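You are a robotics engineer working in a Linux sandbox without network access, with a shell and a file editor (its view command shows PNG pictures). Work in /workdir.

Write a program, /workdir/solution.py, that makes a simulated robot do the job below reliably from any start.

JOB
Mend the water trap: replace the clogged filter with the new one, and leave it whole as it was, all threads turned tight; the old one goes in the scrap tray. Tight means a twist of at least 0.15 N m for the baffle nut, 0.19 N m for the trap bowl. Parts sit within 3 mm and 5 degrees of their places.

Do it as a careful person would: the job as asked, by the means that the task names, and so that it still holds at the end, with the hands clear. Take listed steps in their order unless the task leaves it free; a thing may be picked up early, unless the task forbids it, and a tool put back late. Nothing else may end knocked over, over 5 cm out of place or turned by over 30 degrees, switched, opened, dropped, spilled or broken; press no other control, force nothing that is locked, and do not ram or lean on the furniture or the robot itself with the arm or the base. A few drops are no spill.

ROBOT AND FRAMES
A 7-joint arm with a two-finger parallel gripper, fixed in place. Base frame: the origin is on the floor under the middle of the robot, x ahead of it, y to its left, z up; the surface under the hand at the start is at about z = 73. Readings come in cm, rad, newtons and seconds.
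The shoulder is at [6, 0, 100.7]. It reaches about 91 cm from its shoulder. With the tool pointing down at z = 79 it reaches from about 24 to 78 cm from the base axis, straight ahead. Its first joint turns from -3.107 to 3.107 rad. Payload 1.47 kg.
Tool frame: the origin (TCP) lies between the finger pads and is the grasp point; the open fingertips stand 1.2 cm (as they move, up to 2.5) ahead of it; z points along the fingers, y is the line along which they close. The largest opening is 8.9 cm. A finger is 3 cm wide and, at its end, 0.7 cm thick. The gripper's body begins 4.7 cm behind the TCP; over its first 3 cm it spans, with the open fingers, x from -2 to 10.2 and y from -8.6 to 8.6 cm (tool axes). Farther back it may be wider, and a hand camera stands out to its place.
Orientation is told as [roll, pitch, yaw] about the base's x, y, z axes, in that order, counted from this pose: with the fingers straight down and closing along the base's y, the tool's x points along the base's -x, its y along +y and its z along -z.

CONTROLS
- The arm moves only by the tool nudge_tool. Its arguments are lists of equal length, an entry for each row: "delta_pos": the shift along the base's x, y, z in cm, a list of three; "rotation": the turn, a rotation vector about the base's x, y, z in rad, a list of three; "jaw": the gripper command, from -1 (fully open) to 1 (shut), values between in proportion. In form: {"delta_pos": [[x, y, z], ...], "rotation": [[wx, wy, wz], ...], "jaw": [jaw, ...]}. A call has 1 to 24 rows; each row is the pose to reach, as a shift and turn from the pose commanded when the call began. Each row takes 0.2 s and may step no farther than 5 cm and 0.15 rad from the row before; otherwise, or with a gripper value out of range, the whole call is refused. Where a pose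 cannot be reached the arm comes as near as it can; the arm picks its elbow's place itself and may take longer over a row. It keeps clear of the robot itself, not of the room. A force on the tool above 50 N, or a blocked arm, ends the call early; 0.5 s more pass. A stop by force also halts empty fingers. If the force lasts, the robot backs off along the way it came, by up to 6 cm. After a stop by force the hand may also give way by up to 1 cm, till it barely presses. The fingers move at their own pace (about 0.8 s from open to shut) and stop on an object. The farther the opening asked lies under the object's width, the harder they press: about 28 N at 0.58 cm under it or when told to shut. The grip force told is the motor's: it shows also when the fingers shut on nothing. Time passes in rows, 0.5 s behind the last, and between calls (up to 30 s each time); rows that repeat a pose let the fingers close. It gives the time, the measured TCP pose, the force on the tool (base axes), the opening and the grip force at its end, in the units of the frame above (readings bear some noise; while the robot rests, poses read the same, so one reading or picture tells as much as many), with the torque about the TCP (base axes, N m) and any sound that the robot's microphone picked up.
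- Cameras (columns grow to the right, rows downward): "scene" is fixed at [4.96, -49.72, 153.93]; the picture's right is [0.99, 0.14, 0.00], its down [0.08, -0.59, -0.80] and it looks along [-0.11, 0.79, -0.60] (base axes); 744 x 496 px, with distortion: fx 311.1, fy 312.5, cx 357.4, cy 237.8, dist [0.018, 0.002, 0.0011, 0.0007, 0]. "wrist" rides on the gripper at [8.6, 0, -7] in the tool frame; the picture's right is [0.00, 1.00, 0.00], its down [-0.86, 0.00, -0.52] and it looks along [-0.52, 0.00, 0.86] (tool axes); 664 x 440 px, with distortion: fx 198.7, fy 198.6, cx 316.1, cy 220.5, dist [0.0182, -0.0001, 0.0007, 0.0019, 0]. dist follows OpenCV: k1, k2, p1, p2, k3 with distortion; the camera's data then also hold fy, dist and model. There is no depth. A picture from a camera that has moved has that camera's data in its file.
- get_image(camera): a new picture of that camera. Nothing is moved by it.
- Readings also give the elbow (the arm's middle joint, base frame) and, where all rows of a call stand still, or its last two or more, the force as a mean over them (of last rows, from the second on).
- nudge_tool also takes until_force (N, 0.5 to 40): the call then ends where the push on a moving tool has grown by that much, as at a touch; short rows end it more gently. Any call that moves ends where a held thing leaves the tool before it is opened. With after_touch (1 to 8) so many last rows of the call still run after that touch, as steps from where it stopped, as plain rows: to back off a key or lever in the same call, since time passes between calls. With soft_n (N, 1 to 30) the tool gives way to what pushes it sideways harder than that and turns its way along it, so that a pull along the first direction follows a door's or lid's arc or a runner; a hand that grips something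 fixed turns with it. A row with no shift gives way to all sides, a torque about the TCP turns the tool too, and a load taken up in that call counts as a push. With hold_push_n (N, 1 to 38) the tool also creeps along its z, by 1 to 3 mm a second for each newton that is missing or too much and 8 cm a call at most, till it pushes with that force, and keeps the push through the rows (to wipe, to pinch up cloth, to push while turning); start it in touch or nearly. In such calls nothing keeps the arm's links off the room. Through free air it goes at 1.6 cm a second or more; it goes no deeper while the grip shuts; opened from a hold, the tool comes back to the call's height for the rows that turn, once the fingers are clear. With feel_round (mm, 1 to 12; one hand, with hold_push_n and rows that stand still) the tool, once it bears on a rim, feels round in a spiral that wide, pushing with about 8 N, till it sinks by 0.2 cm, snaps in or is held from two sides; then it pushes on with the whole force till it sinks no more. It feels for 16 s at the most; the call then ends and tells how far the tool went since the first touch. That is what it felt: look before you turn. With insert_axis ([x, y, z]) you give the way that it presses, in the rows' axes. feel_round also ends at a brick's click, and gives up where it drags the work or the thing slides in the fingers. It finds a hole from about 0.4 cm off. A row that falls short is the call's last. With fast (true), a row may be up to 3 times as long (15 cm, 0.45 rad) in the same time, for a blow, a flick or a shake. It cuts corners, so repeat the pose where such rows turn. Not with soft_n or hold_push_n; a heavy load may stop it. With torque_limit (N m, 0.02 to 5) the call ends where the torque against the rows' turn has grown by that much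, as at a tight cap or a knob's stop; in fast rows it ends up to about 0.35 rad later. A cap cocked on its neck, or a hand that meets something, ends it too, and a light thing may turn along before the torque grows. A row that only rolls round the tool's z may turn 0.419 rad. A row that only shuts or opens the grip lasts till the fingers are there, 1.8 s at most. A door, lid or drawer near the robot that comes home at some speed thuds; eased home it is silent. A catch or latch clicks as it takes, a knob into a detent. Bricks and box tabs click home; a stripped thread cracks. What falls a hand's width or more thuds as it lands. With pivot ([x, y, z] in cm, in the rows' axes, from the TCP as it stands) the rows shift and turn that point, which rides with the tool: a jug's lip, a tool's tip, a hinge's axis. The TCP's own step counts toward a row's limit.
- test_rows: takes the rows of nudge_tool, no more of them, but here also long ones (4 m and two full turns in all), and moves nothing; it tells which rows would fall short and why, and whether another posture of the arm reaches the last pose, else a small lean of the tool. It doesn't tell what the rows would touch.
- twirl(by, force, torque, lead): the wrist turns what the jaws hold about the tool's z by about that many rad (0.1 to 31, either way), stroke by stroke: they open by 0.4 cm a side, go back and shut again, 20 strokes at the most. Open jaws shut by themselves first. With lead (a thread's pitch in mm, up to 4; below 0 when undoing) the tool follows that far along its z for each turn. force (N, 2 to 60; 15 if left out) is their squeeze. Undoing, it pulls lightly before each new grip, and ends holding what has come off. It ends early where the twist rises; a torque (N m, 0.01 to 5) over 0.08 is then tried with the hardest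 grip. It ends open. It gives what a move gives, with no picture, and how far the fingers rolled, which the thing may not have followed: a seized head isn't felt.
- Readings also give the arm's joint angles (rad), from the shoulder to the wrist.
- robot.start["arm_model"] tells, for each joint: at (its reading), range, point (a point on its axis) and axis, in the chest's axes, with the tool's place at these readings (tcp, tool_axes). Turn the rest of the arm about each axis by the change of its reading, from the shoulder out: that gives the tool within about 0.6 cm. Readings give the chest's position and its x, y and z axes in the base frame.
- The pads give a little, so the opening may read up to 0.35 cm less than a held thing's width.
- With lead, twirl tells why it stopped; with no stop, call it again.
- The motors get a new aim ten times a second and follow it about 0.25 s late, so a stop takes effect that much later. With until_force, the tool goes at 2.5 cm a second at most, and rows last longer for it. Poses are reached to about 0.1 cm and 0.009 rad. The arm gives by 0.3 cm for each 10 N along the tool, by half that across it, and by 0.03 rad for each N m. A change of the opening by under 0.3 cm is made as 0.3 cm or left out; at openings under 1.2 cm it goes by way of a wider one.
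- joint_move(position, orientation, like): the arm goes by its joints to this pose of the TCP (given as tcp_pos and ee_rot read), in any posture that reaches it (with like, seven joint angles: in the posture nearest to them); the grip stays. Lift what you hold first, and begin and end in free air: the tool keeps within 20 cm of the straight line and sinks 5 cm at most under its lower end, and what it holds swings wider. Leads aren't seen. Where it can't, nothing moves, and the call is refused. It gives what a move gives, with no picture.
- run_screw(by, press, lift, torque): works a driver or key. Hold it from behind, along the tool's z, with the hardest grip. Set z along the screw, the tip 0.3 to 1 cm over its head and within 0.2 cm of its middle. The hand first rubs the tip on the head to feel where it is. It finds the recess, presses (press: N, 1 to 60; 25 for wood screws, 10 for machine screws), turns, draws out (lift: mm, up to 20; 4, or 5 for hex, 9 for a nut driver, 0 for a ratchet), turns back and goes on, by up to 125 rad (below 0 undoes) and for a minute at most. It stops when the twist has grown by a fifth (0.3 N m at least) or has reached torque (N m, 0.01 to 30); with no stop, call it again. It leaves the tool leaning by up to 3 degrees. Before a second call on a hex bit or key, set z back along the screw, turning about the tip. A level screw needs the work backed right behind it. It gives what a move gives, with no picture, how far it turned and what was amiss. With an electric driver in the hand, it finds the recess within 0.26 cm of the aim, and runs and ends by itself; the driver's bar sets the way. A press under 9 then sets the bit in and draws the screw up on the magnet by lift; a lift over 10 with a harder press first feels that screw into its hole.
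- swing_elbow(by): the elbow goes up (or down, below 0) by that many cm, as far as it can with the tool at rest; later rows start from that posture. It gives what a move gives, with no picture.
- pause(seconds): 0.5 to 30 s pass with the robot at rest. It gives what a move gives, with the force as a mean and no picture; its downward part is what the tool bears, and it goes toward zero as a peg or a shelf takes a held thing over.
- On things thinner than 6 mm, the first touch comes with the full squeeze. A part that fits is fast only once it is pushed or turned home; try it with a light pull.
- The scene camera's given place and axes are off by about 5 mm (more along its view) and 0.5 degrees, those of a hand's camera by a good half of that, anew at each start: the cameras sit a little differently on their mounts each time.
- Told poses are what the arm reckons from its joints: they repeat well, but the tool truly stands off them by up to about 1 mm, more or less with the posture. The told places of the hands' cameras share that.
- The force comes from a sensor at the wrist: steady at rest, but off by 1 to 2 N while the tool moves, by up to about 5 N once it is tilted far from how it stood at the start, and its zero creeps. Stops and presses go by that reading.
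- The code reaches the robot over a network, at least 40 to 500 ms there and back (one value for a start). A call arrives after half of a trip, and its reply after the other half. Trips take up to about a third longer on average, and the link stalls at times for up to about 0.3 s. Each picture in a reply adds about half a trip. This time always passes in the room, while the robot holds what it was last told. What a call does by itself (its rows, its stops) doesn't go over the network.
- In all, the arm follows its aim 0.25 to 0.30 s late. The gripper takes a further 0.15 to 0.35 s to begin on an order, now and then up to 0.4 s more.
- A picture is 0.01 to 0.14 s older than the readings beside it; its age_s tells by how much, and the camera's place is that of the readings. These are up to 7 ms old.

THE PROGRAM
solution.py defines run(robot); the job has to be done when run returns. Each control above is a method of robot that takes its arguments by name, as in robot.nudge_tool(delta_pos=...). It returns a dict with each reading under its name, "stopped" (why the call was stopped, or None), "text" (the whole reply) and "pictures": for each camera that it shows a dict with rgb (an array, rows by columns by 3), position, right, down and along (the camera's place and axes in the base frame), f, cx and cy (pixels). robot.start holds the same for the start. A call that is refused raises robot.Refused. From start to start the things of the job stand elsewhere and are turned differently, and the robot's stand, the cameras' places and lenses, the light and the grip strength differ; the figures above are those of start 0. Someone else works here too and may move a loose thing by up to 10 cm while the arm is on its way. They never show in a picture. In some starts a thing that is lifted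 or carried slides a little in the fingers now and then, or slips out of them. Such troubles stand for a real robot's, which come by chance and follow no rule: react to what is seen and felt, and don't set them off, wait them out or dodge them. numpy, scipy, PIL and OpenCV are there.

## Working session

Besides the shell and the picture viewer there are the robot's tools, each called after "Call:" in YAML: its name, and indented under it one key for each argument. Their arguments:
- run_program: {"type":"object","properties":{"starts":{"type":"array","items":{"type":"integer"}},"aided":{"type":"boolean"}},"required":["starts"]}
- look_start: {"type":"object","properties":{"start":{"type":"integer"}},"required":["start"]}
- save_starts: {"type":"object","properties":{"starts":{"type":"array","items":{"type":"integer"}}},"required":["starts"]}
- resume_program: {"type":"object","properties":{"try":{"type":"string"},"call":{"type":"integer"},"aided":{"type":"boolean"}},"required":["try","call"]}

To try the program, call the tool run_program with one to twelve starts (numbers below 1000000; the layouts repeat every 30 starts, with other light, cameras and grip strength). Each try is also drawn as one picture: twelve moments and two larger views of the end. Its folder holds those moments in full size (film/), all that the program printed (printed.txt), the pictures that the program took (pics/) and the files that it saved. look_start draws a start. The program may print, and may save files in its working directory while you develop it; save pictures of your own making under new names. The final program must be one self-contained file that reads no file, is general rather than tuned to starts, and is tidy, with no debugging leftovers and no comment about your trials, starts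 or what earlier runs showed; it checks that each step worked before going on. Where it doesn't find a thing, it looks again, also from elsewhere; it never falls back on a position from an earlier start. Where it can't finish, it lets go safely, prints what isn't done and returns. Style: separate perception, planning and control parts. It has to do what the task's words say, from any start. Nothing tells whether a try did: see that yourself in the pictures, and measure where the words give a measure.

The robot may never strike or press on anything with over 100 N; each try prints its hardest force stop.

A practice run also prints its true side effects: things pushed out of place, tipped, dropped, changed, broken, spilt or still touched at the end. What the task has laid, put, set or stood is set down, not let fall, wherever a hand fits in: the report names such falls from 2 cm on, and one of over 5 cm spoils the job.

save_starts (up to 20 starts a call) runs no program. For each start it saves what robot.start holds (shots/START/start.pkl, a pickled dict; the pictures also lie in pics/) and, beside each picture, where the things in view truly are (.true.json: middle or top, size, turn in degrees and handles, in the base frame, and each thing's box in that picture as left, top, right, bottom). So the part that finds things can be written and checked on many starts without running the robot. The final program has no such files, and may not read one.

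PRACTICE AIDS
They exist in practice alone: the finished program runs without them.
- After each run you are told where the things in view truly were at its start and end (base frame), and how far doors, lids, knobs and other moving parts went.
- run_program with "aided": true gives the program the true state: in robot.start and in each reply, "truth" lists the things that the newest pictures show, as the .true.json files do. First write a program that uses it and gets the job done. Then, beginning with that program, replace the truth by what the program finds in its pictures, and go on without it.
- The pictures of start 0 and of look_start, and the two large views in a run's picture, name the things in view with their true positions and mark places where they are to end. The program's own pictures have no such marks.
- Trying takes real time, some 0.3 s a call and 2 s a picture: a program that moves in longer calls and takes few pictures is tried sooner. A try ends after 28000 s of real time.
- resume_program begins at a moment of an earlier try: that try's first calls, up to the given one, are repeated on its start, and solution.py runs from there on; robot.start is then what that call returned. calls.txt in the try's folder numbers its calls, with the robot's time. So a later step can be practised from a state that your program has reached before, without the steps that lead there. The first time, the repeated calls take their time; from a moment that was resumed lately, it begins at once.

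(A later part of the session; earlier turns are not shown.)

```bash
cd /workdir; ls; ls dev runs; cat dev/p1.py
```

```text
dev
pics
runs
sheets.py
shots
solution.py
start0
tab.py
dev:
cams.py
e1.py
e2.py
e3.py
e4.py
e5.py
e6.py
e7.py
e8.py
e9.py
lib.py
mont.py
p1.py

runs:
002_start1
004_start27
005_start27
006_start27
007_start27
008_start27
009_start27
010_start27
011_start27
012_start27
013_start0
013_start1
013_start10
013_start11
013_start18
013_start2
013_start4
013_start5
013_start8
013_start9
import numpy as np, pickle
from scipy.spatial.transform import Rotation as Rot
R0=np.diag([-1.,1,-1])
def J(w): return float(np.clip(1-2*w/8.9,-1,1))
KNOWN=('clock','tcp','ee_','ft_','moment','opening','gripper_','elbow','chest','joint','mean f','stopped in')
class Lost(Exception): pass
class Arm:
    def __init__(s,robot):
        s.r=robot; s.jaw=-1.; s.yaw=0.; s.T={}; s.held=None; s.off=None; s.n=0; s.take(robot.start)
    def take(s,l):
        s.last=l; s.p=np.array(l['tcp_pos']); s.R=Rot.from_euler('xyz',l['ee_rot'])
        s.yaw+=(l['ee_rot'][2]-s.yaw+np.pi)%(2*np.pi)-np.pi
        ex=[x for x in l['text'].split('\n') if not x.startswith(KNOWN)]
        if ex or (l['stopped'] and 'as much as' not in l['stopped'] and 'torque grew' not in l['stopped']): print('  !',l['clock'],l['stopped'],ex)
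        s.watch(l); return l
    def watch(s,l):
        for t in l.get('truth',[]):
            if 'centre' not in t: continue
            n=t['name']; c=np.array(t['centre']); o=s.T.get(n); s.T[n]=t
            if n==s.held:
                off=s.R.inv().apply(c-s.p)
                if s.off is None or np.linalg.norm(off-s.off)>0.2 or abs(t['tilt']-o['tilt'])>1:
                    print('  in hand',s.last['clock'],n,np.round(off,2),'tilt',t['tilt'],'tcp',s.p,'open',s.last['opening'],s.last['gripper_force']); s.off=off
            elif o is not None and np.linalg.norm(c-o['centre'])>0.25: print('  MOVED',s.last['clock'],n,o['centre'],'->',t['centre'],o['yaw'],t['yaw'],t['tilt'],'tcp',s.p)
    def send(s,rows,**kw):
        return s.take(s.r.nudge_tool(delta_pos=[list(map(float,r[0])) for r in rows],rotation=[list(map(float,r[1])) for r in rows],jaw=[float(r[2]) for r in rows],**kw))
    def go(s,p,yaw=None,w=None,step=3.5,**kw):
        yaw=s.yaw if yaw is None else yaw
        if w is not None: s.jaw=J(w)
        for k in range(5):
            d=np.array(p,float)-s.p; dy=yaw-s.yaw
            lean=(Rot.from_euler('z',s.yaw)*s.R.inv()).as_rotvec()
            n=int(np.ceil(max(np.linalg.norm(d)/step,abs(dy)/0.13,0.5)))
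            fr=[(i+1)/n for i in range(n)]
            if 'until_force' not in kw: fr=fr[:-1]+[1-0.25/n,1]
            done=len(fr)<=22; fr=fr[:22]
            l=s.send([(d*f,(Rot.from_euler('z',dy*f)*Rot.from_rotvec(lean*f)).as_rotvec(),s.jaw) for f in fr],**kw)
            if done or l['stopped']: return l
    def fine(s,p,yaw=None):
        for k in range(3):
            if np.linalg.norm(s.p-p)<0.04: break
            s.go(p,yaw)
    def grip(s,w):
        s.jaw=J(w); return s.send([((0,0,0),(0,0,0),s.jaw)]*2)
    def shift(s,d,hold=2,**kw): return s.send([(d,(0,0,0),s.jaw)]*(1+hold),**kw)
    def pic(s,name,cam='wrist'):
        r=s.r.get_image(camera=cam); s.watch(r); s.n+=1
        pickle.dump(dict(pic=r['pictures'][cam],truth=r.get('truth'),last={k:v for k,v in s.last.items() if k not in('pictures','truth')}),open(f'{s.n:03d}_{name}.pkl','wb'))
    def F(s): return np.array(s.last.get('mean force',s.last['ft_force']))
    def say(s,tag):
        l=s.last; print(tag,l['clock'],l['tcp_pos'],round(s.yaw,2),'F',s.F(),'M',l['moment'][2],l['opening'],l['gripper_force'],(l['stopped'] or '')[:50])
    def hold(s,n): s.held=n; s.off=None
ST=3*np.pi/4
def roll(a,ang,dz,extra=(),step=0.4,**kw):
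    n=int(np.ceil(abs(ang)/step)); rows=[((0,0,dz*(i+1)/n),(0,0,ang*(i+1)/n),a.jaw) for i in range(n)]
    rows+=[((0,0,dz+e),(0,0,ang),a.jaw) for e in extra]
    y=a.yaw; l=a.send(rows,**kw); return l
def regrip(a,p,yaw,w,dz=0):
    d=(0,0,dz); dy=yaw-a.yaw; n=max(1,int(np.ceil(abs(dy)/0.4)))
    rows=[(d,(0,0,0),1),(d,(0,0,0),J(w))]+[(d,(0,0,dy*(i+1)/n),J(w)) for i in range(n)]
    a.jaw=J(w); a.send(rows); a.go(p,yaw); a.grip(0)
def undo(a,name,c,z,y0,w,pitch):
    tot=0
    for k in range(25):
        if k==0: a.go([*c,z],y0,w); a.fine([*c,z],y0); a.pic(name+'_around'); a.grip(0); a.pic(name+'_seated'); a.say('grip '+name)
        else: regrip(a,[*c,z+tot*pitch/6.283],y0,w,-0.35)
        roll(a,ST,ST*pitch/6.283,(0.35,)*4); tot+=ST
        if a.F()[2]>-2: a.say(f'off after {k+1}'); return tot
    raise Lost('stuck')
def doup(a,name,c,y1,w,pitch,torque,expect):
    tot=0; z=a.p[2]; a.shift((0,0,-0.2),0)
    for k in range(30):
        if k: regrip(a,[*c,z-tot*pitch/6.283],y1,w,0.0 if k>1 else -0.35)
        slow=tot>expect-2*ST
        y=a.yaw
        l=roll(a,-ST,-ST*pitch/6.283+(0.2 if k==0 else 0),(0.35,)*4 if k==0 else (),step=0.12 if slow else 0.4,torque_limit=0.16); tot+=y-a.yaw
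        if k==0: a.say('engaged?')
        if l['stopped']:
            a.say(f'stop {tot:.2f} of {expect:.2f}')
            for j in range(14):
                roll(a,-0.04,0,(0,)); m=[a.last['moment'][2]]+[a.take(a.r.pause(seconds=0.5))['moment'][2] for _ in range(2)]; tot+=0.04
                print('    ',m,a.last['opening'])
                if np.mean(m)>torque: print('tight',tot,a.T[name]); return
                if j>3 and np.mean(m)<0.08: break
    raise Lost('never tight')
def check(a,name):
    if a.last['opening']<1: a.pic('lost'); a.pic('lostscene','scene'); print('LOST',name,a.T.get(name)); a.take(a.r.pause(seconds=3)); a.pic('lost2'); print(a.T.get(name)); raise Lost(name)
def carry(a,name,xy,z,yaw):
    a.go([*a.p[:2],z],step=2); check(a,name); a.pic(name+'_lifted'); a.go([*xy,z],yaw); check(a,name)
def setdown(a,name,z,w):
    a.go([*a.p[:2],z+2.0]); a.pic(name+'_low'); check(a,name); a.go([*a.p[:2],z-0.6],step=0.3,until_force=3); a.say('set '+name); a.hold(None); a.grip(w); a.go(a.p+[0,0,10]); a.pic(name+'_parked')
def pick(a,name,h,w,yaw,z):
    for k in range(3):
        c=np.array(a.T[name]['centre']); a.go([*c[:2],z],yaw,w); a.pic(name+'_find')
        if np.linalg.norm(c-a.T[name]['centre'])<0.3: break
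    t=a.T[name]; c=np.array(t['centre']); a.go([*c[:2],73+h+4]); a.pic(name+'_near'); a.go([*c[:2],73+h]); a.fine([*c[:2],73+h]); a.pic(name+'_between'); a.grip(0); a.hold(name); a.say('picked '+name); a.pic(name+'_gripped'); check(a,name)
def job(a):
    c=np.array(a.T['trap bowl']['centre'][:2]); az=np.arctan2(c[1],c[0]-6); u=np.array([np.cos(az),np.sin(az)]); v=np.array([-u[1],u[0]])
    y0=az-0.6-ST; y1=az-0.6; ym=az-np.pi/2
    a.take(a.r.joint_move(position=[45,float(c[1]),106],orientation=[0,0,float(y1)],like=[float(az),0,0,1.8,0,1.3,-2.5])); a.pic('survey'); a.pic('surveyscene','scene')
    top=c-2.5*u
    for y in (y1,ym,y0): a.go([*top,91.5],y); a.pic('cal')
    a.go([*c,90],ym); a.grip(5.1); a.go([*c,87.5]); a.fine([*c,87.5]); a.pic('rim'); a.go([*c,86],step=0.1,until_force=2); a.say('rim'); a.go([*c,88]); a.grip(7.2)
    a.go([*c,83.4]); a.fine([*c,83.4]); a.pic('guard_around'); a.grip(0); a.say('guard'); a.pic('guard_seated'); a.hold('bowl guard')
    for k in range(14):
        a.shift([*(-0.1*u),0.25],1); a.say('  pull')
        if k>1 and a.F()[2]>-3: break
    a.go([*c,91.3],step=2); a.go([*(c-1.3*u),95.2],step=2)
    pg=c+16*v-14*u; pb=c+16*v-29*u; pn=c-31*u+v*0
    pn=c+30*v-22*u
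    carry(a,'bowl guard',pg,95.2,ym); setdown(a,'bowl guard',79,7.2)
    a.go([*a.p[:2],91.5]); a.go([*c,91.5],y0,6.2); a.pic('bowl_top')
    tb=undo(a,'trap bowl',c,83.6,y0,6.2,0.2); a.hold('trap bowl')
    carry(a,'trap bowl',pb,91.5,ym); setdown(a,'trap bowl',78.6,6.4)
    a.go([*a.p[:2],90]); a.go([*c,90],y1,3.9); a.pic('nut_top'); a.go([*c,88],y0); a.pic('nut_top')
    yn=y0+((np.radians(22.5)-y0+np.pi/8)%(np.pi/4)-np.pi/8)
    tn=undo(a,'baffle nut',c,85.45,yn,3.9,0.1); a.hold('baffle nut')
    carry(a,'baffle nut',pn,90,yn+ST); setdown(a,'baffle nut',75.85,4.2)
    a.go([*a.p[:2],90]); a.go([*c,90],ym,4.2); a.pic('old_top'); a.go([*c,83.1]); a.fine([*c,83.1]); a.grip(0); a.pic('old_seated'); a.hold('clogged filter')
    carry(a,'clogged filter',c-17*u,89,y1); a.pic('tray'); a.pic('trayscene','scene')
    t=a.T['scrap tray']['centre']; a.go([*t[:2],89]); setdown(a,'clogged filter',77.3,4.2)
    a.go([*a.p[:2],89]); pick(a,'new filter',3.9,4.2,az-0.45,89)
    carry(a,'new filter',c,88.5,ym); a.fine([*c,88.5]); a.pic('new_over'); print(a.T['new filter'])
    e=c-a.T['new filter']['centre'][:2]; a.go([*(c+e),88.5]); a.go([*(c+e),82.5],step=0.3,until_force=4); a.say('filter in'); print(a.T['new filter']); a.hold(None); a.grip(4.2); a.go([*c,90]); a.pic('new_seated')
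    pick(a,'baffle nut',2.87,4.2,yn+ST,90)
    carry(a,'baffle nut',c,89,yn+ST); a.go([*c,87.5]); a.fine([*c,87.5]); a.pic('nut_over'); print(a.T['baffle nut'])
    a.go([*c,85],step=0.15,until_force=3); a.say('nut on'); a.hold(None)
    doup(a,'baffle nut',c,yn+ST,3.9,0.1,0.25,tn); a.grip(4.2); a.go([*c,91]); a.pic('nut_done')
    pick(a,'trap bowl',5.6,6.4,y1,91)
    carry(a,'trap bowl',c,91.3,y1); a.fine([*c,91.3]); a.pic('bowl_over'); print(a.T['trap bowl'])
    a.go([*c,83],step=0.4,until_force=3); a.say('bowl on'); a.hold(None)
    doup(a,'trap bowl',c,y1,6.2,0.2,0.28,tb); a.grip(6.4); a.go([*c,91.5]); a.pic('bowl_done')
    pick(a,'bowl guard',6.0,7.2,ym,91.5)
    carry(a,'bowl guard',c-1.3*u,95.2,ym); a.pic('guard_over'); a.go([*c,92],step=0.5,until_force=5); a.go([*c,82.5],step=0.45,until_force=5); a.say('guard on'); a.hold(None)
    a.grip(7.2); a.go([*c,88.5]); a.grip(5.1); a.go([*c,86],step=0.15,until_force=2); a.say('rim')
    for k in range(14):
        a.shift([*(0.06*u),-0.3],1); a.say('  press')
        if 'snap' in a.last['text'] or a.F()[2]>40: break
    a.go([*c,87.6]); a.grip(7); a.go([*c,91]); a.pic('done'); a.go([*(c-12*u),96])
def run(robot):
    a=Arm(robot)
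    try: job(a); print('DONE')
    except Lost as e: print('FAILED',e)
```

```bash
cd /workdir; grep -E "MOVED|in hand|!" runs/013_*/printed.txt | cut -c1-220 | head -80; ls -la --time-style=full-iso runs/013_start*/printed.txt
```

```text
runs/013_start0/printed.txt:  in hand 27.4 bowl guard [ 0.02  0.02 -2.43] tilt 0 tcp [68.98 25.01 83.43] open 5.52 27.3
runs/013_start0/printed.txt:  ! 31.4 None ['heard: pop']
runs/013_start0/printed.txt:  MOVED 116.9 trap bowl [69.0, 25.0, 83.3] -> [68.9, 25.1, 83.7] 137.0 -87.0 0 tcp [68.97 25.01 84.49]
runs/013_start0/printed.txt:  in hand 118.5 trap bowl [-0.05  0.07 -0.75] tilt 0 tcp [68.93 25.02 91.45] open 4.63 28.3
runs/013_start0/printed.txt:  in hand 121.4 trap bowl [-0.04  0.03 -1.37] tilt 1 tcp [36.1  29.15 91.57] open 4.63 27.3
runs/013_start0/printed.txt:  MOVED 247.2 baffle nut [69.0, 25.0, 83.8] -> [69.0, 25.0, 84.2] -135.0 0.0 0 tcp [68.99 25.01 86.28]
runs/013_start0/printed.txt:  in hand 248.4 baffle nut [ 0.03  0.03 -2.15] tilt 0 tcp [68.97 24.99 90.05] open 2.4 28.1
runs/013_start0/printed.txt:  in hand 269.3 clogged filter [ 0.05  0.03 -2.17] tilt 0 tcp [69.06 25.03 89.07] open 2.4 28.1
runs/013_start0/printed.txt:  in hand 289.8 new filter [ 0.01 -0.03 -2.27] tilt 0 tcp [59.39 29.63 76.97] open 2.56 28.0
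runs/013_start0/printed.txt:  in hand 314.8 baffle nut [ 0.02 -0.02 -2.03] tilt 0 tcp [37.5  44.63 75.83] open 2.4 28.3
runs/013_start0/printed.txt:  in hand 454.8 trap bowl [ 0.01  0.03 -0.84] tilt 0 tcp [36.09 29.17 78.64] open 4.72 27.7
runs/013_start0/printed.txt:  in hand 555.7 bowl guard [-0.01  0.   -2.45] tilt 0 tcp [50.11 34.58 79.05] open 5.52 27.7
runs/013_start0/printed.txt:  ! 582.4 None ['heard: snap']
runs/013_start1/printed.txt:  in hand 42.3 bowl guard [-0.05  0.03 -2.39] tilt 0 tcp [69.   24.94 83.39] open 5.51 26.8
runs/013_start1/printed.txt:  ! 46.0 None ['heard: pop']
runs/013_start1/printed.txt:  MOVED 144.4 trap bowl [69.0, 25.0, 83.3] -> [69.0, 25.0, 83.7] 136.0 -89.0 0 tcp [68.97 25.02 84.54]
runs/013_start1/printed.txt:  in hand 146.2 trap bowl [ 0.02  0.03 -0.79] tilt 0 tcp [68.97 25.08 91.49] open 4.67 27.6
runs/013_start1/printed.txt:  in hand 149.7 trap bowl [ 0.03  0.01 -1.2 ] tilt 0 tcp [36.18 29.12 91.5 ] open 4.64 27.4
runs/013_start1/printed.txt:  MOVED 293.3 baffle nut [69.0, 25.0, 83.8] -> [69.0, 24.9, 84.2] -135.0 0.0 0 tcp [69.01 24.91 86.32]
runs/013_start1/printed.txt:  in hand 294.7 baffle nut [-0.02 -0.03 -2.13] tilt 1 tcp [69.03 24.93 89.93] open 2.4 28.1
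runs/013_start1/printed.txt:  in hand 321.3 clogged filter [-0.08  0.03 -2.21] tilt 0 tcp [69.   24.92 89.01] open 2.4 27.3
runs/013_start1/printed.txt:  in hand 347.8 new filter [-0.11 -0.01 -2.28] tilt 0 tcp [59.69 20.51 76.98] open 2.59 28.0
runs/013_start1/printed.txt:  in hand 380.4 baffle nut [-0.01 -0.04 -2.05] tilt 0 tcp [37.52 44.83 75.85] open 2.4 27.6
runs/013_start1/printed.txt:  in hand 538.8 trap bowl [-0.02  0.01 -0.76] tilt 0 tcp [36.22 29.09 78.56] open 4.72 27.6
runs/013_start1/printed.txt:  in hand 655.6 bowl guard [ 0.02  0.05 -2.4 ] tilt 0 tcp [50.04 34.79 79.  ] open 5.51 27.8
runs/013_start1/printed.txt:  ! 685.3 None ['heard: snap']
runs/013_start10/printed.txt:  in hand 30.1 bowl guard [-0.04 -0.09 -2.49] tilt 0 tcp [64.09 30.   83.49] open 5.59 28.2
runs/013_start10/printed.txt:  ! 33.7 None ['heard: pop']
runs/013_start10/printed.txt:  MOVED 128.6 trap bowl [64.0, 30.0, 83.3] -> [63.7, 30.1, 83.7] 138.0 -84.0 3 tcp [63.99 30.06 84.52]
runs/013_start10/printed.txt:  in hand 130.4 trap bowl [-0.24 -0.06 -0.85] tilt 3 tcp [63.95 30.03 91.55] open 4.67 26.4
runs/013_start10/printed.txt:  MOVED 270.9 baffle nut [64.0, 30.0, 83.8] -> [63.8, 30.0, 84.2] -138.0 -2.0 1 tcp [63.96 29.96 86.34]
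runs/013_start10/printed.txt:  in hand 272.2 baffle nut [-0.19 -0.07 -2.09] tilt 1 tcp [64.   30.01 89.99] open 2.45 27.3
runs/013_start10/printed.txt:  in hand 297.6 clogged filter [ 0.04 -0.13 -2.21] tilt 0 tcp [63.89 30.   89.01] open 2.4 28.0
runs/013_start10/printed.txt:  in hand 322.3 new filter [-0.02 -0.04 -2.27] tilt 0 tcp [54.32 29.24 76.97] open 2.48 27.4
runs/013_start10/printed.txt:  in hand 351.0 baffle nut [-0.02 -0.12 -2.07] tilt 0 tcp [30.67 46.5  75.87] open 2.45 28.0
runs/013_start10/printed.txt:  in hand 507.7 trap bowl [ 0.08 -0.04 -0.9 ] tilt 0 tcp [30.83 30.65 78.7 ] open 4.64 27.5
runs/013_start10/printed.txt:  in hand 616.9 bowl guard [-0.03 -0.06 -2.45] tilt 0 tcp [44.06 37.8  79.05] open 5.59 27.8
runs/013_start10/printed.txt:  ! 642.8 None ['heard: snap']
runs/013_start11/printed.txt:  in hand 31.5 bowl guard [-0.02  0.02 -2.41] tilt 0 tcp [63.99 19.98 83.41] open 5.48 27.5
runs/013_start11/printed.txt:  ! 35.0 None ['heard: pop']
runs/013_start11/printed.txt:  in hand 39.4 bowl guard [ 0.02 -0.01 -2.67] tilt 0 tcp [62.71 19.63 95.27] open 5.45 26.4
runs/013_start11/printed.txt:  MOVED 127.2 trap bowl [64.0, 20.0, 83.3] -> [64.0, 20.0, 83.7] 135.0 -90.0 0 tcp [63.95 20.03 84.59]
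runs/013_start11/printed.txt:  in hand 129.0 trap bowl [ 0.1   0.03 -0.83] tilt 0 tcp [64.   20.09 91.53] open 4.64 27.7
runs/013_start11/printed.txt:  MOVED 269.7 baffle nut [64.0, 20.0, 83.8] -> [64.1, 20.0, 84.2] -135.0 0.0 0 tcp [64.03 20.06 86.29]
runs/013_start11/printed.txt:  in hand 271.0 baffle nut [ 0.13  0.06 -2.11] tilt 0 tcp [63.96 19.99 90.01] open 2.4 27.9
runs/013_start11/printed.txt:  in hand 295.9 clogged filter [-0.09  0.05 -2.16] tilt 1 tcp [63.98 20.   89.06] open 2.4 28.1
runs/013_start11/printed.txt:  in hand 317.4 new filter [-0.06 -0.02 -2.26] tilt 0 tcp [55.06 21.6  76.96] open 2.4 28.0
runs/013_start11/printed.txt:  MOVED 333.0 new filter [63.9, 20.0, 82.7] -> [63.9, 20.0, 80.9] -138.0 -148.0 0 tcp [63.91 19.99 85.05]
runs/013_start11/printed.txt:  in hand 344.6 baffle nut [-0.02  0.   -2.07] tilt 0 tcp [33.63 41.29 75.87] open 2.4 27.8
runs/013_start11/printed.txt:  in hand 494.0 trap bowl [ 0.03  0.   -0.81] tilt 0 tcp [31.37 25.6  78.61] open 4.72 27.8
runs/013_start11/printed.txt:  in hand 609.3 bowl guard [ 0.04 -0.01 -2.5 ] tilt 0 tcp [45.59 30.53 79.1 ] open 5.45 26.7
runs/013_start11/printed.txt:  ! 636.4 None ['heard: snap']
runs/013_start18/printed.txt:  in hand 32.5 bowl guard [ 0.    0.02 -2.46] tilt 0 tcp [68.99 29.99 83.46] open 5.55 27.5
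runs/013_start18/printed.txt:  ! 36.6 None ['heard: pop']
runs/013_start18/printed.txt:  MOVED 122.5 trap bowl [69.0, 30.0, 83.3] -> [69.0, 30.1, 83.7] 137.0 -88.0 0 tcp [69.01 30.07 84.59]
runs/013_start18/printed.txt:  in hand 124.1 trap bowl [-0.09  0.09 -0.91] tilt 0 tcp [68.97 30.1  91.51] open 4.71 27.8
runs/013_start18/printed.txt:  MOVED 251.6 baffle nut [69.0, 30.0, 83.8] -> [69.0, 30.1, 84.2] -135.0 0.0 0 tcp [69.   30.01 86.28]
runs/013_start18/printed.txt:  in hand 252.8 baffle nut [-0.03  0.01 -2.07] tilt 0 tcp [69.04 29.98 89.97] open 2.39 27.9
runs/013_start18/printed.txt:  in hand 274.9 clogged filter [-0.03 -0.03 -2.22] tilt 0 tcp [69.04 29.98 88.92] open 2.39 27.2
runs/013_start18/printed.txt:  in hand 295.2 new filter [ 0.01  0.11 -2.24] tilt 0 tcp [59.27 30.57 76.94] open 2.58 27.6
runs/013_start18/printed.txt:  in hand 322.6 baffle nut [ 0.05  0.04 -2.11] tilt 0 tcp [36.12 47.7  75.91] open 2.39 27.4
runs/013_start18/printed.txt:  in hand 456.3 trap bowl [-0.04  0.1  -0.82] tilt 0 tcp [35.92 31.9  78.62] open 4.64 27.5
runs/013_start18/printed.txt:  in hand 555.2 bowl guard [-0.04 -0.02 -2.4 ] tilt 0 tcp [49.54 38.47 79.  ] open 5.55 27.4
runs/013_start18/printed.txt:  ! 584.9 None ['heard: snap']
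runs/013_start2/printed.txt:  in hand 39.3 bowl guard [-0.06  0.02 -2.42] tilt 0 tcp [64.02 24.93 83.42] open 5.55 27.8
runs/013_start2/printed.txt:  ! 43.1 None ['heard: pop']
runs/013_start2/printed.txt:  MOVED 138.5 trap bowl [64.0, 25.0, 83.3] -> [64.0, 25.0, 83.7] 136.0 -88.0 0 tcp [63.96 25.02 84.59]
runs/013_start2/printed.txt:  in hand 140.4 trap bowl [ 0.04  0.02 -0.87] tilt 0 tcp [63.96 24.99 91.57] open 4.66 27.5
runs/013_start2/printed.txt:  MOVED 284.3 baffle nut [64.0, 25.0, 83.8] -> [64.0, 25.0, 84.3] -134.0 1.0 0 tcp [63.98 24.97 86.34]
runs/013_start2/printed.txt:  in hand 285.8 baffle nut [-0.05  0.   -2.03] tilt 0 tcp [63.95 24.97 90.03] open 2.41 28.0
runs/013_start2/printed.txt:  in hand 310.1 clogged filter [ 0.04  0.03 -2.31] tilt 0 tcp [63.95 25.03 89.01] open 2.41 27.9
runs/013_start2/printed.txt:  in hand 337.4 new filter [ 0.06  0.02 -2.16] tilt 0 tcp [53.75 28.89 76.86] open 2.59 28.4
runs/013_start2/printed.txt:  in hand 371.0 baffle nut [-0.02  0.01 -2.12] tilt 0 tcp [31.91 43.78 75.92] open 2.41 28.0
runs/013_start2/printed.txt:  in hand 534.3 trap bowl [-0.01  0.04 -0.82] tilt 0 tcp [31.11 28.16 78.62] open 4.62 27.6
runs/013_start2/printed.txt:  in hand 653.6 bowl guard [-0.   -0.01 -2.46] tilt 0 tcp [44.7  34.19 79.06] open 5.55 27.2
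runs/013_start2/printed.txt:  ! 685.5 None ['heard: snap']
runs/013_start4/printed.txt:  in hand 40.9 bowl guard [-0.02  0.01 -2.41] tilt 0 tcp [64.01 24.98 83.41] open 5.56 27.5
runs/013_start4/printed.txt:  ! 44.7 None ['heard: pop']
runs/013_start4/printed.txt:  MOVED 145.3 trap bowl [64.0, 25.0, 83.3] -> [64.1, 24.9, 83.7] 137.0 -88.0 0 tcp [64.04 24.96 84.54]
runs/013_start4/printed.txt:  in hand 147.2 trap bowl [ 0.04 -0.03 -0.81] tilt 1 tcp [64.07 25.04 91.51] open 4.69 27.3
-rw-r--r-- 1 agent agent  5669 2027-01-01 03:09:30.326792420 +0000 runs/013_start0/printed.txt
-rw-r--r-- 1 agent agent  5461 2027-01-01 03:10:41.189716435 +0000 runs/013_start1/printed.txt
-rw-r--r-- 1 agent agent  5188 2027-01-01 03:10:27.438510769 +0000 runs/013_start10/printed.txt
-rw-r--r-- 1 agent agent  5548 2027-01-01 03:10:05.704355834 +0000 runs/013_start11/printed.txt
-rw-r--r-- 1 agent agent  5726 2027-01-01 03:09:52.457758339 +0000 runs/013_start18/printed.txt
-rw-r--r-- 1 agent agent  5583 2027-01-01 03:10:40.870263996 +0000 runs/013_start2/printed.txt
-rw-r--r-- 1 agent agent  2792 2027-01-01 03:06:23.798624484 +0000 runs/013_start4/printed.txt
-rw-r--r-- 1 agent agent 25664 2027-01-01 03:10:16.315355033 +0000 runs/013_start5/printed.txt
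-rw-r--r-- 1 agent agent  5185 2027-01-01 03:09:41.531699274 +0000 runs/013_start8/printed.txt
-rw-r--r-- 1 agent agent  2005 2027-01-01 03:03:59.736028613 +0000 runs/013_start9/printed.txt
```

```bash
cd /workdir; for s in 4 8 9; do grep -E "MOVED|in hand|!|LOST" runs/013_start$s/printed.txt | cut -c1-200; echo; done; grep -nE "MOVED|in hand|!" runs/013_start5/printed.txt | cut -c1-200 | head -30; sed -n '/bowl on/,$p' runs/013_start5/printed.txt | cut -c1-200 | head -40
```

```text
  in hand 40.9 bowl guard [-0.02  0.01 -2.41] tilt 0 tcp [64.01 24.98 83.41] open 5.56 27.5
  ! 44.7 None ['heard: pop']
  MOVED 145.3 trap bowl [64.0, 25.0, 83.3] -> [64.1, 24.9, 83.7] 137.0 -88.0 0 tcp [64.04 24.96 84.54]
  in hand 147.2 trap bowl [ 0.04 -0.03 -0.81] tilt 1 tcp [64.07 25.04 91.51] open 4.69 27.3
  MOVED 298.4 baffle nut [64.0, 25.0, 83.8] -> [64.0, 25.0, 84.2] -134.0 1.0 0 tcp [63.99 25.   86.33]
  in hand 299.9 baffle nut [-0.03 -0.01 -2.21] tilt 1 tcp [63.94 25.08 90.01] open 2.42 27.8
  in hand 323.6 clogged filter [-0.09 -0.01 -2.19] tilt 0 tcp [64.05 25.02 89.09] open 2.42 27.9
  in hand 326.8 clogged filter [-0.07  0.01 -2.51] tilt 0 tcp [48.35 18.28 88.91] open 2.42 27.8
  in hand 351.1 new filter [-0.01 -0.03 -2.12] tilt 0 tcp [54.51 24.23 76.82] open 2.55 27.6
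  ! 353.4 stopped in row 5: the held thing left the tool; the commanded pose is now the measured one []
  in hand 353.4 new filter [  0.25  -0.6  -11.65] tilt 0 tcp [54.45 24.19 86.35] open 0.0 21.2
LOST new filter {'name': 'new filter', 'centre': [54.7, 23.6, 74.7], 'size': [2.6, 2.6, 3.4], 'yaw': 111.0, 'tilt': 0, 'foot_top_z': [73.0, 76.4]}

  in hand 29.7 bowl guard [ 0.04  0.06 -2.39] tilt 0 tcp [63.93 25.02 83.39] open 5.55 27.7
  ! 31.8 None ['heard: pop']
  MOVED 119.0 trap bowl [64.0, 25.0, 83.3] -> [64.2, 25.0, 83.8] 137.0 -88.0 0 tcp [64.08 24.96 84.63]
  in hand 120.6 trap bowl [ 0.08 -0.01 -0.88] tilt 0 tcp [64.02 25.02 91.48] open 4.68 27.4
  MOVED 253.0 baffle nut [64.0, 25.0, 83.8] -> [64.1, 25.0, 84.2] -135.0 0.0 0 tcp [64.01 25.02 86.37]
  in hand 254.2 baffle nut [ 0.12  0.09 -2.2 ] tilt 0 tcp [63.95 25.06 90.  ] open 2.4 28.3
  in hand 276.8 clogged filter [-0.03  0.09 -2.13] tilt 1 tcp [64.03 25.02 89.03] open 2.4 28.3
  in hand 298.5 new filter [ 0.11  0.09 -2.23] tilt 0 tcp [55.78 25.82 76.93] open 2.55 27.8
  in hand 326.1 baffle nut [ 0.08  0.1  -2.04] tilt 0 tcp [32.09 43.93 75.84] open 2.4 28.4
  in hand 469.9 trap bowl [-0.01  0.08 -0.85] tilt 0 tcp [31.2  28.12 78.65] open 4.68 27.1
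  in hand 571.9 bowl guard [ 0.03  0.09 -2.41] tilt 0 tcp [44.9  34.19 79.01] open 5.55 27.3
  ! 595.4 None ['heard: snap']

  in hand 42.0 bowl guard [-0.01 -0.03 -2.39] tilt 0 tcp [64.02 30.01 83.39] open 5.59 28.0
  ! 46.9 None ['heard: pop']
  MOVED 143.4 trap bowl [64.0, 30.0, 83.3] -> [64.0, 29.9, 83.7] 138.0 -87.0 0 tcp [64.12 29.92 84.5 ]
  in hand 145.2 trap bowl [-0.05 -0.03 -0.78] tilt 0 tcp [64.06 29.92 91.58] open 4.73 27.4
  ! 188.6 stopped in row 4: the held thing left the tool; the commanded pose is now the measured one []
  in hand 188.6 baffle nut [-0.04 -0.03 -6.87] tilt 0 tcp [64.04 30.   90.27] open 0.0 21.0
LOST baffle nut {'name': 'baffle nut', 'centre': [64.0, 30.0, 83.4], 'size': [3.2, 3.2, 1.5], 'yaw': -179.0, 'tilt': 0, 'foot_top_z': [82.7, 84.2]}

3:  in hand 29.7 bowl guard [-0.05  0.01 -2.42] tilt 0 tcp [69.   24.96 83.42] open 5.51 27.7
7:  ! 32.9 None ['heard: pop']
17:  ! 42.9 stopped in row 2: the force on the tool passed its limit at 52 N (the readings are from after the stop); the commanded pose is now the measured one ['stops so far: 1, the hardest at 52 N']
19:  ! 44.0 None ['stops so far: 1, the hardest at 52 N']
21:  ! 45.6 None ['stops so far: 1, the hardest at 52 N']
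22:  ! 46.8 None ['stops so far: 1, the hardest at 52 N']
23:  ! 47.9 None ['stops so far: 1, the hardest at 52 N']
24:  ! 50.1 None ['stops so far: 1, the hardest at 52 N']
25:  ! 51.9 None ['stops so far: 1, the hardest at 52 N']
26:  ! 54.5 stopped in row 9: the force on the tool changed by as much as was asked; the commanded pose now lies on the row's line, as far along as the tool got ['stops so far: 1, the hardest at 52 N'
28:  ! 56.0 None ['stops so far: 1, the hardest at 52 N']
29:  ! 57.5 None ['stops so far: 1, the hardest at 52 N']
30:  ! 58.7 None ['stops so far: 1, the hardest at 52 N']
31:  ! 61.7 None ['stops so far: 1, the hardest at 52 N']
32:  ! 63.5 None ['stops so far: 1, the hardest at 52 N']
33:  ! 64.5 None ['stops so far: 1, the hardest at 52 N']
34:  ! 66.9 None ['stops so far: 1, the hardest at 52 N']
36:  ! 69.7 None ['stops so far: 1, the hardest at 52 N']
37:  ! 72.3 None ['stops so far: 1, the hardest at 52 N']
38:  ! 73.4 None ['stops so far: 1, the hardest at 52 N']
39:  ! 75.6 None ['stops so far: 1, the hardest at 52 N']
40:  ! 78.3 None ['stops so far: 1, the hardest at 52 N']
41:  ! 81.0 None ['stops so far: 1, the hardest at 52 N']
42:  ! 82.0 None ['stops so far: 1, the hardest at 52 N']
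43:  ! 84.0 None ['stops so far: 1, the hardest at 52 N']
44:  ! 86.7 None ['stops so far: 1, the hardest at 52 N']
45:  ! 89.6 None ['stops so far: 1, the hardest at 52 N']
46:  ! 90.6 None ['stops so far: 1, the hardest at 52 N']
47:  ! 92.8 None ['stops so far: 1, the hardest at 52 N']
48:  ! 95.5 None ['stops so far: 1, the hardest at 52 N']
bowl on 497.6 [68.98, 25.04, 84.28] -0.22 F [0.3 0.5 0.4] M 0.02 4.68 27.2 stopped in row 20: the force on the tool changed b
  ! 498.4 None ['stops so far: 1, the hardest at 52 N']
  ! 501.1 None ['stops so far: 1, the hardest at 52 N']
engaged? 501.1 [68.94, 25.05, 84.19] -2.58 F [-1.6   1.83 -4.74] M -0.01 4.68 27.7 
  ! 504.1 None ['stops so far: 1, the hardest at 52 N']
  ! 505.2 None ['stops so far: 1, the hardest at 52 N']
  ! 507.2 None ['stops so far: 1, the hardest at 52 N']
  ! 509.0 None ['stops so far: 1, the hardest at 52 N']
  ! 511.7 None ['stops so far: 1, the hardest at 52 N']
  ! 512.7 None ['stops so far: 1, the hardest at 52 N']
  ! 514.8 None ['stops so far: 1, the hardest at 52 N']
  ! 516.6 None ['stops so far: 1, the hardest at 52 N']
  ! 519.3 None ['stops so far: 1, the hardest at 52 N']
  ! 520.3 None ['stops so far: 1, the hardest at 52 N']
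  ! 522.6 None ['stops so far: 1, the hardest at 52 N']
  ! 524.4 None ['stops so far: 1, the hardest at 52 N']
  ! 527.1 None ['stops so far: 1, the hardest at 52 N']
  ! 528.1 None ['stops so far: 1, the hardest at 52 N']
  ! 530.3 None ['stops so far: 1, the hardest at 52 N']
  ! 532.2 None ['stops so far: 1, the hardest at 52 N']
  ! 534.9 None ['stops so far: 1, the hardest at 52 N']
  ! 535.9 None ['stops so far: 1, the hardest at 52 N']
  ! 538.1 None ['stops so far: 1, the hardest at 52 N']
  ! 540.0 None ['stops so far: 1, the hardest at 52 N']
  ! 542.6 None ['stops so far: 1, the hardest at 52 N']
  ! 543.7 None ['stops so far: 1, the hardest at 52 N']
  ! 545.9 None ['stops so far: 1, the hardest at 52 N']
  ! 550.5 None ['stops so far: 1, the hardest at 52 N']
  ! 553.2 None ['stops so far: 1, the hardest at 52 N']
  ! 554.2 None ['stops so far: 1, the hardest at 52 N']
  ! 555.9 None ['stops so far: 1, the hardest at 52 N']
  ! 560.2 stopped in row 19: the torque grew by the amount asked; the commanded pose is now the measured one ['stops so far: 1, the hardest at 52 N']
stop 18.55 of 18.85 560.2 [68.95, 25.02, 83.72] -2.26 F [-0.7  0.2 -0.1] M -0.2 4.79 27.5 stopped in row 19: the torque grew by the amount a
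  ! 561.3 None ['stops so far: 1, the hardest at 52 N']
  ! 562.4 None ['stops so far: 1, the hardest at 52 N']
  ! 563.5 None ['stops so far: 1, the hardest at 52 N']
     [0.21, 0.22, 0.2] 4.79
  ! 564.5 None ['stops so far: 1, the hardest at 52 N']
  ! 565.6 None ['stops so far: 1, the hardest at 52 N']
  ! 566.7 None ['stops so far: 1, the hardest at 52 N']
```

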